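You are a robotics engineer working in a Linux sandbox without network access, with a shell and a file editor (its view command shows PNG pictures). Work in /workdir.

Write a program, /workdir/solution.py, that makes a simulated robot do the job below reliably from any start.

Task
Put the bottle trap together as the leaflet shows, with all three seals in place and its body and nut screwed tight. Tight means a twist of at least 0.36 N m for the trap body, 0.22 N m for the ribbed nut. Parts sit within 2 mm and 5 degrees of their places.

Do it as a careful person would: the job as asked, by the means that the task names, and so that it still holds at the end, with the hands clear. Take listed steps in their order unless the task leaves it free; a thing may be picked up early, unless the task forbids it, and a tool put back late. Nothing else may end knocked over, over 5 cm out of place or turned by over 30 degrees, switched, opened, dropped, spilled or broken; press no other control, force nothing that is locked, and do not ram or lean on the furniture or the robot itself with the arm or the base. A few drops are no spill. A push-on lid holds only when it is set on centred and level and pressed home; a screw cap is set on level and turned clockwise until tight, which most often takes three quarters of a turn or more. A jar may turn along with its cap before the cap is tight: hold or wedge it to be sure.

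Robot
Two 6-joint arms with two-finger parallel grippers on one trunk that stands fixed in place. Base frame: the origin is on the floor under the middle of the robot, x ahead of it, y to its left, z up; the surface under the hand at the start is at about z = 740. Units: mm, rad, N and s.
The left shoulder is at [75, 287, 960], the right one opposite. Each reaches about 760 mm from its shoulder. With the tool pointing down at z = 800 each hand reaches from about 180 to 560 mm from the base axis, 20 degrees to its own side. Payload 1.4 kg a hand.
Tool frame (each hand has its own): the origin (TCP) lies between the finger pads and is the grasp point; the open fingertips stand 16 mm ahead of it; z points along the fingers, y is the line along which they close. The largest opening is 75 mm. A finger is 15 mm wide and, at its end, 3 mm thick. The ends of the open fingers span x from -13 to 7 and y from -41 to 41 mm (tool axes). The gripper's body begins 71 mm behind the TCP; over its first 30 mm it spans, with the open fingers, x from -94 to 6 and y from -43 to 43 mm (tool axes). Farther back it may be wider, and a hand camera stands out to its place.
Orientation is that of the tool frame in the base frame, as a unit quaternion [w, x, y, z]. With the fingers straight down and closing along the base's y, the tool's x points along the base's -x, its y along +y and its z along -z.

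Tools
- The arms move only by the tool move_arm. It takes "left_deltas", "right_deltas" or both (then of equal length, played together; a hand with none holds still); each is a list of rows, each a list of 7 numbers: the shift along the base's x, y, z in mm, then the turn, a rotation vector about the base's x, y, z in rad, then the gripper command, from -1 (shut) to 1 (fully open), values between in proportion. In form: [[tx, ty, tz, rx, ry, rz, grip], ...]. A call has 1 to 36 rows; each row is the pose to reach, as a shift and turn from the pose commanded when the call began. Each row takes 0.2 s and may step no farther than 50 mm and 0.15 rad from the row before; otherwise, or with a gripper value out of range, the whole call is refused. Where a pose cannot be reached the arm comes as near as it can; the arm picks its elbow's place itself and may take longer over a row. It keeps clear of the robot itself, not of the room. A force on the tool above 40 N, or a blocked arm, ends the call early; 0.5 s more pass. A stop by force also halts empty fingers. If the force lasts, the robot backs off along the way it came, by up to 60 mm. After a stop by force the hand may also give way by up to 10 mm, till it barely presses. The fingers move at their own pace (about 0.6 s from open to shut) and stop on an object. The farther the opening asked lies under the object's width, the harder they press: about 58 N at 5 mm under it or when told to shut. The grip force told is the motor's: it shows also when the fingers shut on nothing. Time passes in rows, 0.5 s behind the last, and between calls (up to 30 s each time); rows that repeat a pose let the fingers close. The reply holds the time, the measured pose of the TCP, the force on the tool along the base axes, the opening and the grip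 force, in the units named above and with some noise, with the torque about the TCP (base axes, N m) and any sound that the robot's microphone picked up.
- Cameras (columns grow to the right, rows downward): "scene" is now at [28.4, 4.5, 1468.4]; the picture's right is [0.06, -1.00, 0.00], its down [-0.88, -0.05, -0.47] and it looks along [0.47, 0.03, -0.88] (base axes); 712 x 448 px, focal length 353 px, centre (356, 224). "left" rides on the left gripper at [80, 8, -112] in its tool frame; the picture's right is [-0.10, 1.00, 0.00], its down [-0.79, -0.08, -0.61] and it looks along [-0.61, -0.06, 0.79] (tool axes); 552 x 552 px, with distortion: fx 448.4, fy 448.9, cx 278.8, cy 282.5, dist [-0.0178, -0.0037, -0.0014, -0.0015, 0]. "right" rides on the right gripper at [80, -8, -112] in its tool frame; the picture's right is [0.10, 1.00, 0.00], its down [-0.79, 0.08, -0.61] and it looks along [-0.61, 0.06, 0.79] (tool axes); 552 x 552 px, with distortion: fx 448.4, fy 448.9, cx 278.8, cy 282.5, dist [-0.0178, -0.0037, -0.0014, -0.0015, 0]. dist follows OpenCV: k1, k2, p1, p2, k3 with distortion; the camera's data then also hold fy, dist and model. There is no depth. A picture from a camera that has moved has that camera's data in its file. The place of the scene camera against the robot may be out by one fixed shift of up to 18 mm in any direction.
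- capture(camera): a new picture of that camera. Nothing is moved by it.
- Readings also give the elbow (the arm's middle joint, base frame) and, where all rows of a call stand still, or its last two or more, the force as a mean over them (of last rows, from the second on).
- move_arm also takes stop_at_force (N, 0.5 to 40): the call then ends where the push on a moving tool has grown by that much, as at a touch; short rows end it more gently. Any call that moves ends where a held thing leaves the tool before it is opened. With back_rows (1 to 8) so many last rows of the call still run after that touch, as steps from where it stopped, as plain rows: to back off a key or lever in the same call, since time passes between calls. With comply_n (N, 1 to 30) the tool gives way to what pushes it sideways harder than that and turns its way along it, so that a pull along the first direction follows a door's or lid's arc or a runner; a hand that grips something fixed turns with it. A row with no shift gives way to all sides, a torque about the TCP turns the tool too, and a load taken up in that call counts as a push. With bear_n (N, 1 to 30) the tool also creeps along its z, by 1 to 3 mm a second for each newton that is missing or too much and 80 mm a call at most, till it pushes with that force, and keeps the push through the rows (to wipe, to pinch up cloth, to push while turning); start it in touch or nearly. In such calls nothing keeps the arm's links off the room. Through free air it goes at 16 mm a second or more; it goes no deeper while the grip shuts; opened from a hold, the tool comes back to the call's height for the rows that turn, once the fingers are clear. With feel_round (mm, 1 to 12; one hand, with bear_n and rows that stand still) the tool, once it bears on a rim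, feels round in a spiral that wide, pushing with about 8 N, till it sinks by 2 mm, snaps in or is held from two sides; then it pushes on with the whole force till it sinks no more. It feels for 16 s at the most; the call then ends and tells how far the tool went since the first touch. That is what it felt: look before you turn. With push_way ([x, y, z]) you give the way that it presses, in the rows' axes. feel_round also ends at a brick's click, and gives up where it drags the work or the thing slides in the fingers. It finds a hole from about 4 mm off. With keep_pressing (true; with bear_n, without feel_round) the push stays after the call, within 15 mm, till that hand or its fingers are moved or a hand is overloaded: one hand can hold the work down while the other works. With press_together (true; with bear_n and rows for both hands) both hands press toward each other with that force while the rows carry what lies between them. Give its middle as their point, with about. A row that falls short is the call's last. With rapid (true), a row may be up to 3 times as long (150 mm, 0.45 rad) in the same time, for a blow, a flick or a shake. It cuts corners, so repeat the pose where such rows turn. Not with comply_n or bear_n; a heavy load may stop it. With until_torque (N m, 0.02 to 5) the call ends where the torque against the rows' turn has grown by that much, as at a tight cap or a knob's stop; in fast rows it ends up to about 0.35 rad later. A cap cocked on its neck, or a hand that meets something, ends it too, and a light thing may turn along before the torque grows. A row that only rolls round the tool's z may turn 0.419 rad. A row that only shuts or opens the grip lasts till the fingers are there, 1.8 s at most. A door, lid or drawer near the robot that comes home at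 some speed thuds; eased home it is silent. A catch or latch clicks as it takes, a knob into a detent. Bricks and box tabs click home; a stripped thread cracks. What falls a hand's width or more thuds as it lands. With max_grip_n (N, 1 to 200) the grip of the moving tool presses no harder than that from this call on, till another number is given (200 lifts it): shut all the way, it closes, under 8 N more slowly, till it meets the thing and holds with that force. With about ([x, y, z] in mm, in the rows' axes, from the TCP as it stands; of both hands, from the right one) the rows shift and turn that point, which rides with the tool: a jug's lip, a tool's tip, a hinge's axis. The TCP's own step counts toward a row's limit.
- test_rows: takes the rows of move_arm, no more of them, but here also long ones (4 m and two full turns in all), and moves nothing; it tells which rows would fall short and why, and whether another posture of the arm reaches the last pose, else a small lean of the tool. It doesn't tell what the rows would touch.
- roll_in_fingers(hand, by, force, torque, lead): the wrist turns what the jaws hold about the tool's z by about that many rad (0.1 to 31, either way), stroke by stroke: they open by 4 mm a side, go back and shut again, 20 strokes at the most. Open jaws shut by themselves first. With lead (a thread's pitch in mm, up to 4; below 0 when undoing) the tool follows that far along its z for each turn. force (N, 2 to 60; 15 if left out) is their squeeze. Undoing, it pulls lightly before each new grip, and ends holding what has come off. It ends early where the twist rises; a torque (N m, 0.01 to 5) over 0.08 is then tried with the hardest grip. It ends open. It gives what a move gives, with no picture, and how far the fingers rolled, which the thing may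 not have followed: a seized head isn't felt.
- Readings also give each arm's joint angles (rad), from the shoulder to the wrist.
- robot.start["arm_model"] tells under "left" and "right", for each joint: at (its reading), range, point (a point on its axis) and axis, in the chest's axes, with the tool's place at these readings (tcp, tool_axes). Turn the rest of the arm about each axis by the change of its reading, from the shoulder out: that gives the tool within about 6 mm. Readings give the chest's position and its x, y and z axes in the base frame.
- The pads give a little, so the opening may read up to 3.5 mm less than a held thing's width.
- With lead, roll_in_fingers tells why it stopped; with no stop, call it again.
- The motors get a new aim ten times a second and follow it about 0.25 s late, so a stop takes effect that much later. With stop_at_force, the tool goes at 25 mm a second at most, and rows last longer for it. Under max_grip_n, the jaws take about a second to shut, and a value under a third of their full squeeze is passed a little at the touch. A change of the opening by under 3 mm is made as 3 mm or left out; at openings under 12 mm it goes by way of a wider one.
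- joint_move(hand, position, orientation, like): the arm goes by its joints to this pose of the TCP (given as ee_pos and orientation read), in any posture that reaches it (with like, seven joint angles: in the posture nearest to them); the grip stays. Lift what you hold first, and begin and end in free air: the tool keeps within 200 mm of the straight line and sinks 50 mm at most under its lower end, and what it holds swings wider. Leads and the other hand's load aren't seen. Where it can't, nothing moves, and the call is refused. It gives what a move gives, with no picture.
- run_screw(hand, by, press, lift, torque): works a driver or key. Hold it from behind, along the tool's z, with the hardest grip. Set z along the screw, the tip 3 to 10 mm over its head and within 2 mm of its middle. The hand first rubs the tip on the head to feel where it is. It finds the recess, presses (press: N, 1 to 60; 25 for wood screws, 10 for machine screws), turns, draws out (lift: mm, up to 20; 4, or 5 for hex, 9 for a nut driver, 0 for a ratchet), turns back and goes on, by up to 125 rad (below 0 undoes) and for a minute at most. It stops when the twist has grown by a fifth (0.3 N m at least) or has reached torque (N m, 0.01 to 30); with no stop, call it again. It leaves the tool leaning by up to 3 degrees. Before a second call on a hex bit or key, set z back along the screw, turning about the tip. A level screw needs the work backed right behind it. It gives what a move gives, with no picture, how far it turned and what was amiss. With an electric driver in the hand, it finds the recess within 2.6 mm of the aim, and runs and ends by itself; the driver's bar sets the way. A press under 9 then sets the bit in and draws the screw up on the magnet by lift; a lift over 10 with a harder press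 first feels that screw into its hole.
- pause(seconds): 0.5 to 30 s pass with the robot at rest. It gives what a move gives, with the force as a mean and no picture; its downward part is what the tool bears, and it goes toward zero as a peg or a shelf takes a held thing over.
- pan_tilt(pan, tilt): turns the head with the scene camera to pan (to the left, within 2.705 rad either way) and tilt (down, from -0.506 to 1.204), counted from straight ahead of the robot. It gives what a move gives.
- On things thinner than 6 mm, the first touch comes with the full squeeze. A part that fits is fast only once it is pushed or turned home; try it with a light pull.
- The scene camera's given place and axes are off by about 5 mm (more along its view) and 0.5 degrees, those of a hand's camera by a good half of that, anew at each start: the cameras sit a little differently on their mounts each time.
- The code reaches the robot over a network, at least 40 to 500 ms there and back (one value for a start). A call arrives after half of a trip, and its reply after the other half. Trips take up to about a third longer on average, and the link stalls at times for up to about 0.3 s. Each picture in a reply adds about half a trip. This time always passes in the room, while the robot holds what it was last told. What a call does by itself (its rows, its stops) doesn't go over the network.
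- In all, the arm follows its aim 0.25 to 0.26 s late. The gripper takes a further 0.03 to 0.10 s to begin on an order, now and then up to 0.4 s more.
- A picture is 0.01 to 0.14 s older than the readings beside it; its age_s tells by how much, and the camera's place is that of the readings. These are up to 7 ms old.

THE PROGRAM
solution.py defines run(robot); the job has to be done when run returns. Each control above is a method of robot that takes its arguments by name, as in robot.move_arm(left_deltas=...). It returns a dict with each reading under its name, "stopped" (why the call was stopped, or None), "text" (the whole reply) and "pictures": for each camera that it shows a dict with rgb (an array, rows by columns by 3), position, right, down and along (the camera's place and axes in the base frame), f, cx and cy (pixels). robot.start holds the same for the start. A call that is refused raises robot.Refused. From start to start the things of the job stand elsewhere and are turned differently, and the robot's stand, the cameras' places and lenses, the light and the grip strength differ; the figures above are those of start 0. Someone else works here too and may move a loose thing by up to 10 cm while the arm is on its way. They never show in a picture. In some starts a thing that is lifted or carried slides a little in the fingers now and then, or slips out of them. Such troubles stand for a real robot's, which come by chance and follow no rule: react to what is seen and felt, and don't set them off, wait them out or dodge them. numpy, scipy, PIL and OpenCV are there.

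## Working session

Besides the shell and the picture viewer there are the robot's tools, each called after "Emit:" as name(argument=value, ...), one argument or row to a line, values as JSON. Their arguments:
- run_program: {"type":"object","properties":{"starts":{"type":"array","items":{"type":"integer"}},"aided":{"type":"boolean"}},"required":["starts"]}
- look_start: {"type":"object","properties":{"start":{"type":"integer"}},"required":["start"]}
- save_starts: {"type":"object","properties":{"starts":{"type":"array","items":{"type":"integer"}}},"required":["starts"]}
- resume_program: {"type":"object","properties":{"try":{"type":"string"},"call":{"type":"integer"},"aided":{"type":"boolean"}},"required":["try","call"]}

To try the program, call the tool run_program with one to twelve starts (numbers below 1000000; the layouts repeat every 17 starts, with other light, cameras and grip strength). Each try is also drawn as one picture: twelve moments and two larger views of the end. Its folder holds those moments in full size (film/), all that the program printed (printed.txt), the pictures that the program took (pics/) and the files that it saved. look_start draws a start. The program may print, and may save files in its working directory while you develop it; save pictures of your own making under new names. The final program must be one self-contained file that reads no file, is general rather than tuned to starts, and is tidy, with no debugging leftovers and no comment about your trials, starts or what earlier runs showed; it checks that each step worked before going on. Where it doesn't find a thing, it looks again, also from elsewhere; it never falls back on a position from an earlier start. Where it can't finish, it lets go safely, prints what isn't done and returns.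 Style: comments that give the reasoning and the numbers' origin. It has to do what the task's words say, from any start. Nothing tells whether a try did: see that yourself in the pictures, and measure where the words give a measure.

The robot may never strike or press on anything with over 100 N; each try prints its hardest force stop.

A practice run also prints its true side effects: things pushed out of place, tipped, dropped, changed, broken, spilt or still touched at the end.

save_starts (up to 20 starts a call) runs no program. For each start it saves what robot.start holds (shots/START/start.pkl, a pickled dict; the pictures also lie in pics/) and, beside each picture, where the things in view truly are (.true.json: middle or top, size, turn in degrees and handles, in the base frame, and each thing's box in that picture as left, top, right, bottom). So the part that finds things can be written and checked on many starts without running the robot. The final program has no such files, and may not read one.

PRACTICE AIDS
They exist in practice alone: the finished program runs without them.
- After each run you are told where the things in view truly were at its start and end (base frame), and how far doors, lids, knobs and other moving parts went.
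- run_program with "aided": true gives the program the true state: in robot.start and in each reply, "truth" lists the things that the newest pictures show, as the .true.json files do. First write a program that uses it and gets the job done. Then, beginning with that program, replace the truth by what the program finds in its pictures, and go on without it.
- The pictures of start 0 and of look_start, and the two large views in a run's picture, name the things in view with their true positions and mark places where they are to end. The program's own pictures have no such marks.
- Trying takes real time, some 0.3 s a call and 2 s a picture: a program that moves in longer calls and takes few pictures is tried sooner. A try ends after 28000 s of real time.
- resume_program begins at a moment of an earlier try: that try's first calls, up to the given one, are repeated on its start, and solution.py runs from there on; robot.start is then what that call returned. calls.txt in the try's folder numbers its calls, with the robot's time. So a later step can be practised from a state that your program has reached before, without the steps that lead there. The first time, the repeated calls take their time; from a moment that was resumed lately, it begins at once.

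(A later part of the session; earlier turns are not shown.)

```bash
cd /workdir; cat src/d_arm.py src/e_world.py
```

```text
# ---------------------------------------------------------------------------------------------------------------
# The arms' kinematics.

DOWN = np.diag([-1.0, 1.0, -1.0])  # fingers straight down, closing along the base's y
JOINTS = [0, 1, 3, 4, 5, 6]        # the readings list seven joints; the third does not exist


class Kinematics:
    """A turret, three parallel pitch joints, and two wrist joints whose axes meet in a hub."""
    SQUARE = np.array([0, 0, 1, 1, 1, 0]) * np.pi / 2  # here all axes lie along the base's and the tool is DOWN

    def __init__(self, model, chest):
        self.range = np.array(model["range"])[JOINTS]
        self.at, self.points = np.array(model["at"])[JOINTS], np.array(model["point"])[JOINTS] + chest
        self.axes, self.tool = unit(np.array(model["axis"])[JOINTS]), pose(np.add(model["tcp"], chest))
        tool, points, axes = self.forward(self.SQUARE)
        # Keep the model in its square posture, without the rounding errors that would spoil the inverse.
        self.at, self.points, self.axes, self.tool = self.SQUARE, points, axes.round(), pose(tool[:3, 3], DOWN)
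        self.points[:, 1] = self.tool[1, 3] = points[:, 1].mean()
        self.points[5, 2] = points[4, 2]
        self.signs = self.axes.sum(axis=1)

    def forward(self, q):
        """Tool poses, joint points and joint axes for joint angles (..., 6)."""
        change = (np.asarray(q) - self.at)[..., None, None]
        cross = np.cross(np.eye(3), self.axes[:, None])
        turns = np.eye(3) + np.sin(change) * cross + (1 - np.cos(change)) * (cross @ cross)
        links = np.zeros(turns.shape[:-2] + (4, 4))
        links[..., :3, :3], links[..., 3, 3] = turns, 1
        links[..., :3, 3] = self.points - (turns @ self.points[..., None])[..., 0]
        for k in range(1, 6):
            links[..., k, :, :] = links[..., k - 1, :, :] @ links[..., k, :, :]
        points = (links[..., :3, :3] @ self.points[..., None])[..., 0] + links[..., :3, 3]
        return links[..., 5, :, :] @ self.tool, points, (links[..., :3, :3] @ self.axes[..., None])[..., 0]

    def inverse(self, T):
        """Joint angles (elbow up) for tool poses (..., 4, 4); out of reach, the elbow is beyond its range."""
        turret, shoulder, elbow, wrist, _, hub = self.points
        R = T[..., :3, :3] @ DOWN
        out = T[..., :3, 3] + R @ (hub - self.tool[:3, 3]) - turret
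        yaw = np.arctan2(out[..., 1], out[..., 0])
        c, s = np.cos(yaw)[..., None], np.sin(yaw)[..., None]
        ahead, aside = c * R[..., 0, :] + s * R[..., 1, :], c * R[..., 1, :] - s * R[..., 0, :]
        pitch = np.arctan2(ahead[..., 2], R[..., 2, 2])
        lean, roll = -np.arcsin(np.clip(aside[..., 2], -1, 1)), np.arctan2(aside[..., 0], aside[..., 1])
        # In the arm's plane a vector is the complex number z + ix, and a pitch turns it by that angle.
        upper, fore, neck, start = (v[2] + 1j * v[0] for v in (elbow - shoulder, wrist - elbow, wrist - hub,
                                                               shoulder - turret))
        span = out[..., 2] + 1j * np.hypot(out[..., 0], out[..., 1]) + neck * np.exp(1j * pitch) - start
        bend = np.arccos(np.clip((abs(span) ** 2 - abs(upper) ** 2 - abs(fore) ** 2) / (2 * abs(upper * fore)), -1, 1))
        second = bend - np.angle(fore / upper)
        first = np.angle(span / (upper + fore * np.exp(1j * second)))
        q = self.SQUARE + self.signs * np.stack([yaw, first, second, pitch - first - second, lean, roll], axis=-1)
        q[..., 2] = np.where(bend > 0, q[..., 2], -1)
        return q

    def leeway(self, q):
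        """How far the joints are from their ends, a stretched elbow and an aligned wrist; negative beyond them."""
        low, high = self.range.T + [[0, 0, 0.45, 0, 0.35, 0], [0, 0, 0, 0, -0.35, 0]]
        return np.minimum(q - low, high - q).min(axis=-1)

    def jacobian(self, q):
        """The tool's shift and turn (base axes) per turn of each joint."""
        tool, points, axes = self.forward(q)
        return np.concatenate([np.cross(axes, tool[..., None, :3, 3] - points), axes], axis=-1).swapaxes(-1, -2)

    def weight(self, q):
        """Roughly the torque (N m) of the arm's weight on each joint: 15 N at the elbow, 10 at wrist and hand."""
        tool, points, axes = self.forward(q)
        masses = [(points[..., 2, :], [0, 15, 0, 0, 0, 0]), (points[..., 3, :], [0, 10, 10, 0, 0, 0]),
                  (points[..., 5, :] + 60 * tool[..., :3, 2], [0, 10, 10, 10, 10, 0])]
        return sum(np.sum(np.cross(at[..., None, :] - points, -Z) * axes, axis=-1) * load for at, load in masses) / 1000


def gripper_balls(opening):
    """Balls (x, y, z, radius) in tool axes that fill the fingers, the gripper's body and the camera."""
    rows = [(14.5, 1.5, (-5.5, 0, 5.5)), (7, 2.2, (-11, -3, 5)), (-3, 3, (-20, -8, 4)), (-13, 4, (-27, -12, 3)),
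            (-25, 6, (-34, -16, 1)), (-38, 9, (-42, -22, -2)), (-54, 14, (-35, -7)), (-58, 10, (-84, -60))]
    fingers = [(x, side * (opening / 2 + r), z, r) for side in (1, -1) for z, r, xs in rows for x in xs]
    body = [(x, y, -82, 22) for x in (-72, -44, -16) for y in (-28, 0, 28)] + [(-44, 0, z, 33) for z in (-110, -140)]
    camera = [(x, 0, -125, 14) for x in (5, 30, 55)] + [(86, 0, -120, 27)]
    return np.array(fingers + body + camera, float)


# ---------------------------------------------------------------------------------------------------------------
# Where everything truly is. The arms' readings are off by degrees, so one Kalman filter learns the errors of the
# joints and of the cameras' mounts together with the places of the things, from every picture that is taken.

class Filter:
    SIZE = 160

    def __init__(self):
        self.cov, self.used, self.members = np.zeros((self.SIZE, self.SIZE)), 0, []

    def enrol(self, member, spread):
        slot = slice(self.used, self.used + len(spread))
        self.used, self.cov[slot, slot] = slot.stop, spread
        self.members.append(member)
        return slot

    def relative(self, frame, reference):
        """The frame's pose in the reference's axes, and its nudge per error of the state."""
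        T = inv(reference.pose()) @ frame.pose()
        return T, frame.rate() - adjoint(inv(T)) @ reference.rate()

    def expect(self, frame, reference):
        T, rate = self.relative(frame, reference)
        return T, rate @ self.cov @ rate.T

    def observe(self, frame, reference, seen, info, pull=0, floor=0):
        """Take in that the frame is at pose seen in the reference's axes, with this information matrix."""
        T, rate = self.relative(frame, reference)
        shared = self.cov @ rate.T
        gain = shared @ np.linalg.inv(np.eye(6) + info @ (rate @ shared + floor))
        change = gain @ (info @ gap(T, seen) + pull)
        self.cov -= gain @ info @ shared.T
        self.cov = (self.cov + self.cov.T) / 2
        for member in self.members:
            member.correct(change[member.slot])


class Ground:
    """The base frame."""

    def pose(self):
        return np.eye(4)

    def rate(self):
        return np.zeros((6, Filter.SIZE))


GROUND = Ground()


class Frame:
    """A pose in a parent's axes, whose error is part of the filter's state."""

    def __init__(self, world, parent, local, spread):
        self.world, self.parent, self.local = world, parent, local
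        self.slot = world.enrol(self, spread)

    def pose(self):
        return self.parent.pose() @ self.local

    def rate(self):
        rate = adjoint(inv(self.local)) @ self.parent.rate()
        rate[:, self.slot] += np.eye(6)
        return rate

    def correct(self, change):
        self.local = self.local @ nudge(change)

    def doubt(self, spread):
        self.world.cov[self.slot, self.slot] += spread

    def reset(self, parent, local, spread):
        """Forget what was known."""
        self.parent, self.local = parent, local
        self.world.cov[self.slot] = self.world.cov[:, self.slot] = 0
        self.doubt(spread)

    def hang(self, parent, spread):
        """From now on it moves with another parent; it may have shifted by spread in the change."""
        change = np.eye(Filter.SIZE)
        self.local, change[self.slot] = self.world.relative(self, parent)
        self.parent, self.world.cov = parent, change @ self.world.cov @ change.T
        self.doubt(spread)


class Thing(Frame):
    def __init__(self, world, name, shape):
        super().__init__(world, GROUND, np.eye(4), np.zeros((6, 6)))
        self.name, self.shape, self.found = name, shape, False

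    def root(self):
        """The thing that this one is built on."""
        return self.parent.root() if isinstance(self.parent, Thing) else self

    @property
    def known(self):
        return self.root().found


class Hand:
    """An arm as the frame of its tool: true joint angle = reading + offset + drift + play + sag."""
    # Sizes in degrees, from fits to pictures of the board: fixed offsets, errors that change slowly with the
    # posture, backlash, and sag per N m.
    OFFSET, DRIFT, PLAY = (1.0, 1.0, 1.0, 2.0, 2.5, 3.5), (0.1, 0.1, 0.1, 0.2, 0.2, 0.2), (0.05, 0.04, 0.05, 0.1, 0.1, 0.1)
    SAG = (0, 0.1, 0.15, 0.7, 0.7, 0)
    STIFFNESS = np.array([80.0, 80, 80, 10, 10, 10])  # of the motors' control, N m per rad, measured by pressing
    FRICTION = np.array([0.03, 0.28, 0.15, 0.1, 0.08, 0.1]) * DEG  # how far a joint trails its aim, from step tests

    def __init__(self, world, name, start):
        self.world, self.name, self.side = world, name, 1 if name == "left" else -1
        self.kin = Kinematics(start["arm_model"][name], np.array(start["chest position"]))
        self.shoulder = pose(self.kin.points[1])
        self.base = Frame(world, GROUND, self.shoulder, spread_of(6, 1.0))
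        self.errors = np.zeros(24)
        self.sigmas = np.r_[self.OFFSET, self.DRIFT, self.PLAY, self.SAG] * DEG
        self.slot = world.enrol(self, np.diag(self.sigmas ** 2))
        self.q = self.angles(start)
        self.aim, self.grip, self.load = self.q, 1.0, None
        self.way, self.trim = np.zeros(6), np.zeros(6)  # which way each joint last turned; what its aim lacks
        self.read(start)
        # The camera's given place is off by about 2.5 mm and 0.3 degrees, as the task says.
        self.eye = Frame(world, self, inv(self.kin.forward(self.q)[0]) @ camera_pose(start["pictures"][name]),
                         spread_of(2.7, 0.25))

    def angles(self, reply):
        """The joint angles behind the tool's pose, which is read more finely than they are."""
        w, x, y, z = reply[self.name + "_orientation"]
        return self.kin.inverse(pose(reply[self.name + "_ee_pos"], Rotation.from_quat([x, y, z, w]).as_matrix()))

    def read(self, reply):
        q = self.angles(reply)
        # A move lets part of the drift and the play be forgotten, over some 0.5 rad and 1 degree.
        way = np.maximum(np.abs(q - self.q) - 0.1 * DEG, 0)
        keep = np.ones(Filter.SIZE)
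        keep[self.slot][6:18] = np.exp(-np.r_[np.full(6, np.linalg.norm(way) / 0.5), way / DEG])
        self.world.cov *= np.outer(keep, keep)
        self.world.cov[self.slot, self.slot] += np.diag(self.sigmas ** 2 * (1 - keep[self.slot] ** 2))
        self.errors *= keep[self.slot]
        self.q, self.opening = q, reply[self.name + "_grip_width"]
        self.force = np.array(reply.get(self.name + "_mean force", reply[self.name + "_ft_force"]))
        self.moment = np.array(reply[self.name + "_moment"])
        self.tool = None

    def correct(self, change):
        self.errors, self.tool = self.errors + change, None

    def bias(self, q):
        return self.errors[:18].reshape(3, 6).sum(axis=0) + self.errors[18:] * self.kin.weight(q)

    def pose(self):
        if self.tool is None:
            self.tool = self.poses(self.q)
        return self.tool

    def poses(self, q):
        """The tool's true poses at these readings."""
        return self.base.pose() @ inv(self.shoulder) @ self.kin.forward(q + self.bias(q))[0]

    def solve(self, T):
        """The readings at which the tool truly has these poses."""
        q = self.kin.inverse(self.shoulder @ inv(self.base.pose()) @ T)
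        return q - self.bias(q)

    def rate(self):
        q = self.q + self.bias(self.q)
        rate = adjoint(inv(self.pose()) @ self.base.pose()) @ self.base.rate()
        joints = np.kron(np.eye(2), self.kin.forward(q)[0][:3, :3].T) @ self.kin.jacobian(q)
        rate[:, self.slot] += np.hstack([joints] * 3 + [joints * self.kin.weight(q)])
        return rate

    def balls(self, q, opening, cargo=np.zeros((0, 3))):
        """Centres (..., n, 3) and radii of balls that fill the gripper, the links and what the hand carries."""
        tool, points, _ = self.kin.forward(q + self.bias(q))
        own = np.vstack([np.c_[cargo, np.zeros(len(cargo))], gripper_balls(opening)])
        elbow, wrist, motor, hub = (points[..., k, None, :] for k in (2, 3, 4, 5))
        share = np.linspace(0, 1, 6)[:, None]
        centres = [own[:, :3] @ tool[..., :3, :3].swapaxes(-1, -2) + tool[..., None, :3, 3], hub, motor,
                   wrist + share * (elbow - wrist)]
        radii = np.r_[own[:, 3], 38, 42, 48, 45, 45, 48, 55, 60]
        return moved(self.base.pose() @ inv(self.shoulder), np.concatenate(centres, axis=-2)), radii

    def hulls(self):
        """Sets of points whose hulls cover the arm as it stands."""
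        centres, radii = self.balls(self.q, self.opening)
        centres, radii = np.vstack([centres, self.shoulder[:3, 3]]), np.r_[radii, 50]
        cube = unit(np.array(np.meshgrid(*[(-1, 0, 1)] * 3), float).reshape(3, -1).T)
        chains = [(-15, -14, -9), (-13, -11), (-10,), (-9, -8, -7), (-7, -2), (-2, -1)]
        return ([moved(self.pose(), points) for points in Fingers(self.opening).corners()],
                [np.vstack([centres[k] + radii[k] * cube for k in chain]) for chain in chains])


def camera_pose(data):
    return pose(data["position"], Rotation.from_matrix(np.c_[data["right"], data["down"], data["along"]]).as_matrix())
```

```bash
cd /workdir; cat src/f_rig.py
```

```text
# ---------------------------------------------------------------------------------------------------------------
# Moving and looking.

class Dropped(Stuck):
    """A held thing has left the fingers."""


def paced(q, poses, shift, angle):
    """Rows along a fine path of joint angles, with steps up to shift (mm) and angle (rad), easing in and out."""
    steps = np.array([gap(a, b) for a, b in zip(poses[:-1], poses[1:])])
    way = np.r_[0, np.cumsum(np.maximum(np.linalg.norm(steps[:, :3], axis=1) / shift,
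                                        np.linalg.norm(steps[:, 3:], axis=1) / angle) + 1e-6)]
    count, speeds = 1, np.zeros(1)
    while speeds.sum() < way[-1]:
        k = np.arange(count)  # no step under 2 mm: the arm does not answer to very small ones
        speeds, count = np.clip(np.minimum((k + 1) / 2.5, (count - k - 0.5) / 3), min(1, 2.2 / shift), 1), count + 1
    marks = np.cumsum(speeds) / speeds.sum() * way[-1]
    return np.stack([np.interp(marks, way, column) for column in q.T], axis=1)


class Rig:
    """The robot with what it knows of itself and of the room."""
    PLATE = (-300, -410, 0), (170, 410, 895)  # the plate that carries the arms, and the trunk below it
    POLE = (-20, -50, 0), (90, 50, 1500)      # the head's mast
    WALL = 505.0, 380.0                       # how far to the right of the board's middle, and of the robot's, it is free

    def __init__(self, robot):
        self.robot, self.world = robot, Filter()
        self.hands = [Hand(self.world, name, robot.start) for name in ("left", "right")]
        self.eyes = {hand.name: hand.eye for hand in self.hands}
        self.eyes["scene"] = Frame(self.world, GROUND, np.eye(4), np.zeros((6, 6)))
        self.board, self.leaflet = Thing(self.world, "board", BOARD), Thing(self.world, "leaflet", LEAFLET)
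        self.parts = {name: Thing(self.world, name, shape) for name, shape in PARTS.items()}

    def other(self, hand):
        return self.hands[hand is self.hands[0]]

    def family(self, part):
        """The part and all that is built together with it."""
        return [other for other in self.parts.values() if other.root() is part.root()]

    def skin(self, parts, frame):
        return np.vstack([np.zeros((0, 3))] + [moved(inv(frame.pose()) @ part.pose(), part.shape.skin) for part in parts])

    def cargo(self, hand):
        """Points on what the hand carries, in tool axes."""
        return self.skin([part for part in self.parts.values() if part.root().parent is hand], hand)

    # -- Room

    def distance(self, points, but=()):
        """From points to the furniture, the robot's stand and the things that lie about."""
        near = [points[..., 2] - TABLE, box_distance(points, *self.PLATE), box_distance(points, *self.POLE)]
        if self.board.known:
            near.append(np.maximum(self.WALL[0] - moved(inv(self.board.pose()), points)[..., 0],
                                   self.WALL[1] + points[..., 1]))
        near = np.min(near, axis=0)
        for thing in [self.board, self.leaflet, *self.parts.values()]:
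            if thing.known and thing not in but and thing.root().parent is GROUND:
                local = moved(inv(thing.pose()), points)
                # Only points that can come nearer than 40 mm matter.
                close = (local[..., 2] < 55 if thing is self.board else local[..., 1] > -90 if thing is self.leaflet
                         else np.sum(local ** 2, axis=-1) < (thing.shape.reach + 90) ** 2)
                near[close] = np.minimum(near[close], thing.shape.distance(local[close]))
        return near

    def clearance(self, hand, q, opening=None, cargo=np.zeros((0, 3)), but=()):
        centres, radii = hand.balls(q, hand.opening if opening is None else opening, cargo)
        return (self.distance(centres, but) - radii).min(axis=-1)

    def gaps_to_other(self, hand, centres, radii):
        """From balls of one arm to the other arm as it stands."""
        other = self.other(hand)
        theirs, large = other.balls(other.q, other.opening, self.cargo(other))
        squares = np.sum(centres ** 2, axis=-1)[..., None] + np.sum(theirs ** 2, axis=-1) - 2 * centres @ theirs.T
        return (np.sqrt(np.maximum(squares, 0)) - large).min(axis=-1) - radii

    def apart(self, hand, q):
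        return self.gaps_to_other(hand, *hand.balls(q, hand.opening, self.cargo(hand))).min(axis=-1)

    # -- Moving

    def take_reply(self, reply):
        for hand in self.hands:
            hand.read(reply)
        self.reply = reply

    def drive(self, aims, **options):
        """Send rows of joint aims ({hand: rows}) as tool poses. Returns why it stopped early, if it did."""
        count = max(len(rows) for rows in aims.values())
        aims = {hand: np.vstack([rows] + [rows[-1]] * (count - len(rows))) for hand, rows in aims.items()}
        for part in np.array_split(np.arange(count), -(-count // 36)):
            deltas = {}
            for hand, rows in aims.items():
                start, spin, deltas[hand.name + "_deltas"] = hand.kin.forward(hand.aim)[0], np.zeros(3), []
                for T in hand.kin.forward(rows[part])[0]:
                    short = Rotation.from_matrix(T[:3, :3] @ start[:3, :3].T).as_rotvec()
                    spin = min(short, short - 2 * np.pi * unit(short), key=lambda v: np.linalg.norm(v - spin))
                    deltas[hand.name + "_deltas"].append(np.r_[T[:3, 3] - start[:3, 3], spin, hand.grip].tolist())
            self.take_reply(self.robot.move_arm(**deltas, **options))
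            stopped = self.reply["stopped"] or ("out of reach" in self.reply["text"] and "out of reach")
            for hand, rows in aims.items():
                hand.aim = hand.q if stopped else rows[part[-1]]
            if stopped:
                return stopped

    def follow(self, paths, shift=42.0, angle=0.135, free=True, **options):
        """Move along fine paths of joint angles ({hand: path}). Each joint's aim leads it by what friction holds
        it back, and by a trim for the load, which is learnt from how the moves through free air end."""
        aims = {}
        for hand, path in paths.items():
            rows, aims[hand] = paced(path, hand.kin.forward(path)[0], shift, angle), []
            for step, row in zip(np.diff(np.vstack([hand.q, rows]), axis=0), rows):
                hand.way = np.clip(hand.way + step / (0.15 * DEG), -1, 1)
                aims[hand].append(row + hand.trim + hand.way * hand.FRICTION)
        stopped = self.drive(aims, **options)
        if stopped:
            raise Stuck(stopped)
        for hand, path in paths.items():
            if free:
                hand.trim = np.clip(0.9 * hand.trim + (0.2 if shift > 20 else 0.3) * (path[-1] - hand.q), -DEG, DEG)

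    def line(self, hand, *goals):
        """Joint angles along straight lines through these true tool poses."""
        ends = [hand.pose(), *goals]
        path = hand.solve(np.array([between(a, b, share) for a, b in zip(ends[:-1], ends[1:])
                                    for share in np.linspace(0, 1, 12)]))
        if hand.kin.leeway(path[1:]).min() < min(-0.02, hand.kin.leeway(hand.q) - 0.01):
            raise Stuck("a straight move leaves the reach of the arm")
        return path

    def glide(self, hand, *goals, speed=60.0, **options):
        self.follow({hand: self.line(hand, *goals)}, shift=speed * 0.2, angle=min(0.13, speed * 0.002), **options)

    def route(self, hand, goal):
        """A smooth path to these joint angles that keeps clear of everything, or None. It is a Bezier curve in
        joint space; its inner points are the ends raised, and then scattered more and more."""
        cargo, random = self.cargo(hand), np.random.default_rng(0)
        t = np.linspace(0, 1, 41)[:, None]
        weights = np.hstack([(1 - t) ** 3, 3 * t * (1 - t) ** 2, 3 * t * t * (1 - t), t ** 3])
        ends = np.array([hand.q, goal])
        ups = np.array([np.linalg.lstsq(hand.kin.jacobian(q) * np.r_[1, 1, 1, 50, 50, 50][:, None], np.r_[Z, 0, 0, 0],
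                                        rcond=None)[0] for q in ends])
        for scatter in (0, 0.15, 0.3, 0.5, 0.7):
            heights = np.array([(a, b) for a in (0, 60, 130, 220) for b in (0, 60, 130, 220)])
            inner = ends + np.diff(ends, axis=0) * [[1], [-1]] * (heights[..., None] == 0) / 3 + heights[..., None] * ups
            inner = np.repeat(inner, 3 if scatter else 1, axis=0)
            inner = inner + scatter * random.standard_normal(inner.shape)
            paths = weights @ np.concatenate([np.tile(hand.q, (len(inner), 1, 1)), inner,
                                              np.tile(goal, (len(inner), 1, 1))], axis=1)
            paths = paths[hand.kin.leeway(paths).min(axis=1) >= min(0.02, hand.kin.leeway(ends).min() - 0.005)]
            for path in paths[np.argsort(np.linalg.norm(np.diff(paths, axis=1), axis=2).sum(axis=1))]:
                # 25 mm to spare on the way, for the arm cuts corners; near its ends no less than it has there.
                centres, radii = hand.balls(path, max(hand.opening, 37.5 * (hand.grip + 1)), cargo)
                have = np.minimum(self.distance(centres) - radii, self.gaps_to_other(hand, centres, radii) - 15)
                need = np.min([np.minimum(have[k], 12) - 1 + 0.12 * np.linalg.norm(centres - centres[k], axis=-1)
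                               for k in (0, -1)], axis=0)
                if (have >= np.minimum(need, 25)).all():
                    return path

    def travel(self, hand, goals, then=()):
        """Go to the first of these joint angles to which there is a way, and tell whether there was one. The other
        arm gives way if it would hinder that or the poses to follow."""
        other = self.other(hand)
        for goal in goals:
            needs = np.array([goal, *(hand.solve(T) for T in then)])
            path = self.route(hand, goal) if self.apart(hand, needs).min() > 40 else None
            if path is None and self.park(other):
                path = self.route(hand, goal)
            if path is not None:
                self.follow({hand: path})
                return True
        return False

    def park(self, *hands):
        """Move arms out to their own sides, where they hide nothing from the head. Tells whether any moved."""
        goals = {hand: hand.solve(pose([250, 30 + hand.side * 330, 990], DOWN)) for hand in hands}
        paths = {hand: self.route(hand, goal) for hand, goal in goals.items() if np.abs(goal - hand.q).max() > 0.1}
        paths = {hand: path for hand, path in paths.items() if path is not None}
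        if paths:
            self.follow(paths)
        return bool(paths)

    def relax(self, hand):
        """Aim the joints where they are, so that the arm does not spring when it is let go."""
        hand.way = np.zeros(6)
        self.drive({hand: np.array([hand.q + hand.trim] * 2)})

    def fingers(self, hand, opening, **options):
        hand.grip = float(np.clip(opening / 37.5 - 1, -1, 1))
        return self.drive({hand: hand.aim[None]}, **options)

    def lean(self, hand, T, force, rows=4, torque=(0, 0, 0), **options):
        """Press with this force, the tool being at pose T. The joints are springs, so each is aimed as far
        beyond as its share of the force takes; a straight line beyond would also push sideways."""
        q = hand.solve(T)
        aim = q + hand.kin.jacobian(q).T @ np.r_[np.array(force) / 1000, torque] / hand.STIFFNESS
        shares = np.linspace(0, 1, rows + 1)[1:, None]
        return self.drive({hand: np.vstack([hand.aim + shares * (aim - hand.aim), aim, aim])}, **options)

    # -- Looking

    def picture(self, camera):
        """A new picture, with the arms masked out."""
        data = self.robot.capture(camera=camera)["pictures"][camera]
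        if camera == "scene":  # the task gives its place as off by up to 18 + 5 mm and half a degree
            self.eyes[camera].reset(GROUND, camera_pose(data), spread_of(10, 0.5))
        picture = Picture(data)
        picture.camera, picture.eye = camera, self.eyes[camera]
        self.mask(picture)
        return picture

    def mask(self, picture):
        view = inv(picture.eye.pose())
        for hand in self.hands:
            gripper, links = hand.hulls()
            for points in gripper + ([] if hand.name == picture.camera else links):
                picture.cover(moved(view, points), 4)

    def blockers(self, view, but):
        return [(part.shape, view @ part.pose()) for part in self.parts.values() if part.known and part is not but]

    def measure(self, picture, thing, least=0.35):
        """Fit a thing to the picture and take that in. Returns its quality, or None if it is not in view."""
        prior, spread = self.world.expect(thing, picture.eye)
        # The outlines are good to 0.2 mm; on a part that is half a degree, and half a percent of its distance.
        floor = spread_of(0.2, 0.1 if thing is self.board else 0.5)
        if thing is not self.board:
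            floor[:3, :3] += np.outer(*[0.005 * inv(prior)[:3, 3]] * 2)
        fit = match(picture, thing.shape, prior, spread + floor, self.blockers(inv(picture.eye.pose()), thing))
        if fit.count < 20 or fit.share < 0.15:
            return None
        if fit.quality < least or fit.surprise > 25:
            return 0.0
        self.world.observe(thing, picture.eye, fit.pose, fit.info, fit.pull, floor)
        return fit.quality

    def look(self, camera, *things):
        """Take a picture and measure the board, these things, and the others that are in view."""
        picture = self.picture(camera)
        rest = [part for part in self.parts.values() if part.known and part not in things]
        return {thing: self.measure(picture, thing, 0.35 if thing not in rest else 0.5)
                for thing in [self.board, *things, *rest]}

    def calibrate_mounts(self):
        """The fingers in the first pictures tell where each camera sits on its hand."""
        for hand in self.hands:
            prior, spread = self.world.expect(hand, hand.eye)
            fit = match(Picture(self.robot.start["pictures"][hand.name]), Fingers(hand.opening), prior, spread)
            if fit.quality > 0.5:
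                self.world.observe(hand, hand.eye, fit.pose, fit.info, fit.pull, spread_of(0.3, 0.2))
```

```bash
cd /workdir; cat src/g_find.py src/h_hands.py
```

```text
# ---------------------------------------------------------------------------------------------------------------
# Finding things whose places are not known.

def yaws(count):
    return [turn(Z * 2 * np.pi * k / count) for k in range(count)]


def level_spread(T, across, height, tilt, yaw):
    """A spread given in level axes at T's origin, as one in T's own axes."""
    R = np.kron(np.eye(2), T[:3, :3].T)
    return R @ spread_of((across, across, height), (tilt, tilt, yaw)) @ R.T


def sweep(picture, view, shape, start, offsets):
    """Slide a shape's edges from pose start over these level offsets. Returns the best score and its pose."""
    outline = Outline(picture, shape, view @ start, rough=True)
    few = slice(None, None, len(outline.pixels) // 70 + 1)
    if len(outline.pixels) < 12:
        return 0.0, start
    pixels = outline.pixels[few] + np.moveaxis(outline.flow[few, :, :3] @ (offsets @ start[:3, :3]).T, 2, 0)
    scores = balanced(picture.support(pixels, outline.inward[few], outline.paints[few]), outline.lengthwise[few])
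    return float(scores.max()), pose(offsets[scores.argmax()]) @ start


def alike(A, B):
    return np.linalg.norm((A - B)[:3, 3]) < 15 and A[:3, 2] @ B[:3, 2] > 0.9


def grid(half_x, half_y, step):
    xs, ys = (np.arange(-(half // step), half // step + 1) * step for half in (half_x, half_y))
    return np.array([(x, y, 0.0) for x in xs for y in ys])


TILE = grid(45, 45, 5)


def attitudes(part, fallen):
    """The ways in which a part may be laid out, and with fallen also those in which a fall may leave it."""
    quarter, half = turn(X * np.pi / 2), turn(X * np.pi)
    standing = [np.eye(3)] + [R @ turn(X * 18 * DEG) for R in yaws(6)]  # also with one side on the board's edge
    lying = [R @ quarter for R in yaws(24)]
    usual, rare = {"body": (lying + [R @ turn(Z * np.pi) for R in lying], yaws(18)),
                   "tube": (standing[:1] + lying, []), "pipe": (standing[:1] + lying, [half]),
                   "cup": (standing, lying + [half]), "nut": (standing, [half])}.get(part.name, (standing, []))
    return usual + rare * fallen


class Guess:
    """A pose at which a part may be, with how well and how much of it fitted in each picture; near ones count more."""

    def __init__(self, part, T):
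        self.part, self.pose, self.spread, self.fits = part, T, level_spread(T, 4, 6, 5, 5), [(0.0, 0.0, 0.01)]

    def score(self):
        likeness, share, weight = np.array(self.fits).T
        return float(np.average(likeness, weights=weight) * min(1, share.max() / 0.75))


class Finder(Rig):
    RAY = unit(np.array([0, -0.27, 1]))  # in a hand's picture, the direction that its fingers leave freest

    def viewpoints(self, hand, target, distance, wish, keep_off=None):
        """A few sets of joint angles from which the hand's camera sees the target, from about the direction wished."""
        cameras = [pose(target, around @ turn(Y * (np.pi - slant * DEG)) @ roll) @ pose(-distance * Z, swing(self.RAY, Z))
                   for around in yaws(16) for slant in (12, 25, 38, 50, 62, 74) for roll in yaws(12)]
        cameras = np.array(cameras)
        q = hand.solve(cameras @ inv(hand.eye.local))
        leeway = hand.kin.leeway(q)
        q, eyes, leeway = q[leeway > 0.03], cameras[leeway > 0.03, :3, 3], leeway[leeway > 0.03]
        room = self.clearance(hand, q, cargo=self.cargo(hand))
        if keep_off is not None:
            room = np.minimum(room, keep_off(q))
        sight = target + np.linspace(55 / distance, 0.6, 8)[:, None, None] * (eyes - target)
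        score = (unit(eyes - target) @ unit(wish) + np.minimum(leeway, 0.2) + np.minimum(room, 40) / 200
                 - 0.04 * np.linalg.norm(q - hand.q, axis=1) + np.minimum(self.distance(sight).min(axis=0), 25) / 50)
        return q[room > 20][np.argsort(-score[room > 20])[[k for k in (0, 4, 15) if k < np.sum(room > 20)]]]

    def overview(self, pan=0.0):
        """A picture from the head, with the arms out of the way."""
        self.park(*self.hands)
        self.take_reply(self.robot.pan_tilt(pan=pan, tilt=1.1))
        return self.picture("scene")

    def adopt(self, picture, thing, starts, spread):
        """Take the best fit from these poses, with a loose prior, as the thing's place."""
        view = inv(picture.eye.pose())
        fit = max((match(picture, thing.shape, view @ T, spread) for T in starts), key=lambda fit: fit.quality)
        if fit.quality > 0.3:
            found = picture.eye.pose() @ fit.pose
            thing.reset(GROUND, pose(np.r_[found[:2, 3], starts[0][2, 3]], swing(found[:3, 2], Z) @ found[:3, :3]), spread)
            self.world.observe(thing, picture.eye, fit.pose, fit.info, fit.pull, spread_of(1, 0.3))
            thing.found = True

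    def find_board(self, picture):
        """The board is the large brown patch. The rails tell which way round it lies."""
        camera = picture.eye.pose()
        tint = np.log((picture.rgb[..., 0] + 8) / (picture.rgb[..., 2] + 8))
        brown = cv2.morphologyEx(np.uint8(tint - np.median(tint) > 0.3), cv2.MORPH_OPEN, np.ones((3, 3)))
        v, u = np.nonzero(brown)
        rays = np.c_[(np.c_[u, v] - picture.centre) / picture.f, np.ones(len(u))] @ camera[:3, :3].T
        points = camera[:3, 3] + rays * (BOARD_TOP - camera[2, 3]) / rays[:, 2:]
        labels = cv2.connectedComponents(brown)[1][v, u]
        near = np.hypot(points[:, 0] - 400, points[:, 1]) < 350  # where both arms can work
        if near.sum() > 1000:
            patch = np.float32(points[labels == np.bincount(labels[near]).argmax(), :2])
            middle, (width, height), degrees = cv2.minAreaRect(patch)
            starts = [pose((*middle, BOARD_TOP), turn(Z * (degrees + 90 * (width < height) + flip) * DEG))
                      for flip in (0, 180)]
            self.adopt(picture, self.board, starts, spread_of((14, 14, 0.1), (0.03, 0.03, 1.5)))

    def find_leaflet(self, picture):
        """It stands behind the board, about facing it."""
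        view = inv(picture.eye.pose())
        tries = [sweep(picture, view, LEAFLET, self.board.pose() @ pose((x, y, TABLE - BOARD_TOP), turn(Z * yaw * DEG)),
                       grid(30, 30, 5)) for x in range(-120, 121, 60) for y in (190, 250, 310) for yaw in range(-18, 19, 2)]
        best = max(tries, key=lambda found: found[0])[1]
        self.adopt(picture, self.leaflet, [best], spread_of((8, 8, 0.5), (0.5, 0.1, 1.5)))

    def begin(self):
        """Find the board and the leaflet from the head."""
        self.calibrate_mounts()
        for pan in (0.0, 0.3, -0.3):
            picture = self.overview(pan)
            if not self.board.known:
                self.find_board(picture)
            if self.board.known and not self.leaflet.known:
                self.find_leaflet(picture)
            if self.leaflet.known:
                return
        raise Stuck("the board and its leaflet were not found")

    def snapshot(self, target, distance, wish):
        """A picture of a place from an empty hand, with its view in the board's axes; None if none can get there."""
        for hand in sorted(self.hands, key=lambda hand: -hand.side * target[1]):
            if not hand.load and self.travel(hand, self.viewpoints(hand, target, distance, wish)):
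                picture = self.picture(hand.name)
                self.measure(picture, self.board, 0.3)
                picture.view = inv(picture.eye.pose()) @ self.board.pose()
                return picture

    def sightings(self, picture, part, turns, tiles):
        """The few poses at which the part's edges best fit a picture, sought tile by tile."""
        view, skin = picture.view @ inv(self.board.pose()), self.skin(self.family(part), part)
        corners = picture.project(moved(view, tiles[:, None] + grid(30, 30, 30) + 15 * Z))
        found = [sweep(picture.coarse(), view, part.shape, pose(tile - (skin @ R[2]).min() * Z, R), TILE)
                 for tile in tiles[picture.shows(corners).any(axis=1)] for R in turns]
        chosen = []
        for score, T in sorted(found, key=lambda hit: -hit[0]):
            if len(chosen) < 3 and score > 0.12 and not any(alike(T, other) for other in chosen) and self.vacant(part, T):
                chosen.append(T)
        # The two ends of a lying part look much the same from afar.
        return chosen + [T @ pose(rotation=turn(X * np.pi)) for T in chosen[:1] if abs(T[2, 2]) < 0.5]

    def vacant(self, part, T):
        """Whether the part could be at this pose, for all that is known to be there; depth is good to some 10 mm."""
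        skin = moved(T, part.shape.skin)
        return (min(skin[:, 2].min() - TABLE, LEAFLET.distance(moved(inv(self.leaflet.pose()), skin)).min()) > -12
                and self.distance(T[None, :3, 3], self.parts.values())[0] > -3
                and not any(other.known and np.linalg.norm((other.pose() - T)[:3, 3]) < 30
                            for other in self.parts.values()))

    def test(self, guess, picture, fresh):
        """Fit a guess to one more picture."""
        view = picture.view @ inv(self.board.pose())
        shape, T, blockers = guess.part.shape, view @ guess.pose, self.blockers(view, guess.part)
        spread = guess.spread + spread_of(1.0, 1.0)
        fit = match(picture, shape, T, spread, blockers) if fresh else Fit(picture, shape, T, T, spread, blockers, (8, 4))
        if fit.share > 0.3:
            guess.fits.append((fit.likeness, fit.share, fit.share * (300 / np.linalg.norm(T[:3, 3])) ** 2))
            if fit.quality > 0.35:
                guess.pose, guess.spread = inv(view) @ fit.pose, np.linalg.inv(np.linalg.inv(guess.spread) + fit.info)

    def put_on_map(self, part, T):
        """The part was seen at pose T. One that stands level does so on the table, the board or the rails."""
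        root, spread = part.root(), level_spread(T, 2.5, 2, 3, 3)
        foot = T[2, 3] + self.skin(self.family(part), part)[:, 2].min()
        floor = min((TABLE, BOARD_TOP, BOARD_TOP + 9), key=lambda height: abs(height - foot))
        if T[2, 2] > np.cos(6 * DEG) and abs(floor - foot) < 4:
            T = pose(T[:3, 3] + (floor - foot) * Z, swing(T[:3, 2], Z) @ T[:3, :3])
            spread = level_spread(T, 2.5, 0.7, 1, 3)
        offset = inv(root.pose()) @ part.pose()
        root.reset(self.board, inv(self.board.pose()) @ T @ inv(offset), adjoint(offset) @ spread @ adjoint(offset).T)
        root.hang(GROUND, 0)
        root.found = True

    def survey(self, parts, cells, wish, fallen):
        """Look at these places until the parts are found. A true fit scores 0.45 to 0.9 and a chance one mostly under
        0.4, so the best fit of all is inspected from near by and then taken, which rules out its rivals there."""
        pictures, guesses, inspected = [], [], []
        tiles = grid(540, 360, 90)
        tiles[box_distance(tiles[:, :2], -BOARD.HALF, BOARD.HALF) > 0, 2] = TABLE - BOARD_TOP
        tiles, cells = moved(self.board.pose(), tiles), cells[self.distance(cells, self.parts.values()) > 5]
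        tiles = tiles[np.abs(tiles[:, None] - cells)[..., :2].max(axis=2).min(axis=1) < 45]
        while not all(part.known for part in parts):
            guesses = [guess for guess in guesses if not guess.part.known and self.vacant(guess.part, guess.pose)]
            best = max(guesses, key=Guess.score, default=None)
            if best and best.score() > (0.47 if len(cells) else 0.35):
                target, distance = best.pose[:3, 3], 260
                if best.score() > 0.7 or any(np.linalg.norm(target - place) < 30 for place in inspected):
                    self.log("found", best.part.name, best.score(), (inv(self.board.pose()) @ best.pose)[:3, 3], best.pose[:3, 2] * 10, [(round(g.score(), 2), g.part.name) for g in guesses[:4] if g is not best])
                    self.put_on_map(best.part, best.pose)
                    continue
                # From the side, where its length shows, and from another way than before.
                side = unit(np.cross(Z, best.pose[:3, 2] + 0.2 * Y))
                way = Z + 0.7 * side * np.sign(side @ ([370, 0, 0] - target))
                inspected.append(target)
            elif len(cells):
                crowd = np.sum(np.linalg.norm(cells[:, None] - cells, axis=2) < 110, axis=1)
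                target, distance, way = cells[crowd.argmax()], 370, wish
            else:
                return
            cells = cells[np.linalg.norm(cells - target, axis=1) > 45]
            picture = self.snapshot(target, distance, way)
            self.log("snapshot", moved(inv(self.board.pose()), target), distance, len(cells), picture and picture.camera)
            if picture:
                around = moved(picture.view @ inv(self.board.pose()), cells[:, None] + grid(25, 25, 25))
                cells = cells[picture.shows(picture.project(around)).mean(axis=1) < 0.85]
                guesses = self.revise(guesses, [picture] + pictures, parts, fallen, tiles)
                pictures = [picture] + pictures[:5]

    def revise(self, guesses, pictures, parts, fallen, tiles):
        """The best guesses, once the first of these pictures has been taken into account."""
        new = [Guess(part, T) for part in parts if not part.known
               for T in self.sightings(pictures[0], part, attitudes(part, fallen), tiles)]
        for guess in guesses + new:
            self.test(guess, pictures[0], True)
        for guess in new:
            for picture in pictures[1:]:
                if guess.score() > 0.3:
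                    self.test(guess, picture, False)
        pictures[0].maps, pictures[0].small = {}, None
        kept = []
        for guess in sorted(guesses + new, key=Guess.score, reverse=True):
            if guess.score() > 0.3 and self.vacant(guess.part, guess.pose) and not any(
                    guess.part is old.part and alike(guess.pose, old.pose) for old in kept):
                kept.append(guess)
        return kept[:12]

    def find(self, parts, near=None):
        """Find parts round the place where they were lost, else on all the board and beside it, from two sides."""
        whole = moved(self.board.pose(), grid(360, 200, 40) + 15 * Z)
        if near is not None:
            self.survey(parts, np.r_[near[:2], BOARD_TOP + 15] + grid(120, 120, 40), Z - 0.3 * X, True)
        self.survey(parts, whole, Z - 0.3 * X, near is not None)
        self.survey(parts, whole, Z + 0.3 * X, True)
        if not all(part.known for part in parts):
            raise Stuck("not found: " + ", ".join(part.name for part in parts if not part.known))
# ---------------------------------------------------------------------------------------------------------------
# Picking up and setting down.

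class Grasp:
    """How the fingers take a part: they close across its axis, their lowest corner at height tip on it."""
    ROLLS, TILTS = np.arange(24) * 15 * DEG, np.arange(-6, 7) * 15 * DEG

    def __init__(self, tip, width, force, wall=0.0, play=14.0):
        self.tip, self.width, self.force, self.wall = tip, width, force, wall
        self.opening = min(75.0, width + play)

    def poses(self, tilt):
        """The tool's poses in the part's axes, all round it. The pads' ends are 14 mm squares, 9 mm ahead of the TCP."""
        height = self.tip + 7 * (abs(np.sin(tilt)) + abs(np.cos(tilt)))
        return np.array([pose(rotation=turn(Z * roll)) @ pose((0, side, height), turn(Y * tilt) @ DOWN) @ pose(-9 * Z)
                         for side in {self.wall, -self.wall} for roll in self.ROLLS])


GRASPS = {
    "cup": Grasp(5.0, 60.0, 20),
    "seal": Grasp(-3.0, 3.4, 20, wall=28.35),
    "body": Grasp(28.0, 44.6, 50, play=20),
    "tube": Grasp(41.0, 37.6, 30, play=20),
    "cone": Grasp(0.0, 5.5, 20, wall=19.25),
    "nut": Grasp(-4.0, 53.0, 30),
    "pipe": Grasp(28.0, 48.0, 30, play=18),
    "washer": Grasp(-2.5, 6.6, 20, wall=17.1, play=12),
}


class Handler(Finder):
    def ease(self, hand, poses, opening, cargo=np.zeros((0, 3)), but=()):
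        """How well the arm can stand at these poses: 1 with all the room and leeway wished, under 0 not at all.
        The farther a spot of the arm is from the fingertips, the less surely its place is known."""
        q = hand.solve(poses)
        ease = np.minimum(hand.kin.leeway(q) / 0.25, 1)
        able = ease > 0
        if able.any():
            centres, radii = hand.balls(q[able], opening, cargo)
            far = np.linalg.norm(centres - (poses[able] @ [0, 0, 14, 1])[:, None, :3], axis=-1) - opening / 2
            wished = 3 + 0.15 * np.clip(far, 0, 200)
            ease[able] = np.minimum(ease[able], ((self.distance(centres, but) - radii) / wished).min(axis=-1) - 0.25)
        return ease

    def ease_of_grasps(self, hand, part, T, tilt, lift):
        """For the part at pose T: the ease of coming in along the fingers, and of moving it straight up by lift."""
        grasp = GRASPS[part.name]
        poses = T @ grasp.poses(tilt)
        ease = self.ease(hand, raised(poses, 2), grasp.opening, but=[part])
        for stage in (poses @ pose(-35 * Z), raised(poses, lift)):
            able = ease > 0
            if able.any():
                ease[able] = np.minimum(ease[able], self.ease(hand, stage[able], grasp.opening, but=[part]))
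        return ease

    def settle(self, hand, T, tolerance=0.6, tries=4, back=Z):
        """Go to pose T. Every move ends about 0.5 mm off by chance, so hop back and in till one ends near enough."""
        self.glide(hand, T)
        for _ in range(tries):
            miss = ((hand.pose() - T) @ [0, 0, 10, 1])[:3]
            self.log("settle", miss)
            if np.linalg.norm(miss * [1, 1, 0.6]) < tolerance:
                return
            self.glide(hand, pose(6 * back) @ T, T, speed=40)

    def pick(self, hand, part, G, lift=25):
        grasp = GRASPS[part.name]
        T = part.pose() @ G
        hand.grip = grasp.opening / 37.5 - 1
        self.travel(hand, hand.solve(T @ pose(-35 * Z)), [T])
        for standoff in (22, 0):
            self.log("look", self.look(hand.name, part)[part])
            self.settle(hand, part.pose() @ G @ pose(-standoff * Z), 2.0 if standoff else 0.8, back=-T[:3, 2])
        self.fingers(hand, 0, max_grip_n=grasp.force)
        self.log("gripped", hand.opening, self.reply[hand.name + "_finger_force"])
        part.hang(hand, spread_of(1.5, 2.5))
        if lift:
            self.glide(hand, raised(hand.pose(), lift))
        self.log("held", self.look(hand.name, part)[part], gap(inv(G), part.local) / SS)

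    def release(self, hand, part, parent, opening):
        self.relax(hand)
        self.fingers(hand, opening)
        part.hang(parent, spread_of(1.5, 2.5))
        self.glide(hand, hand.pose() @ pose(-35 * Z))
```

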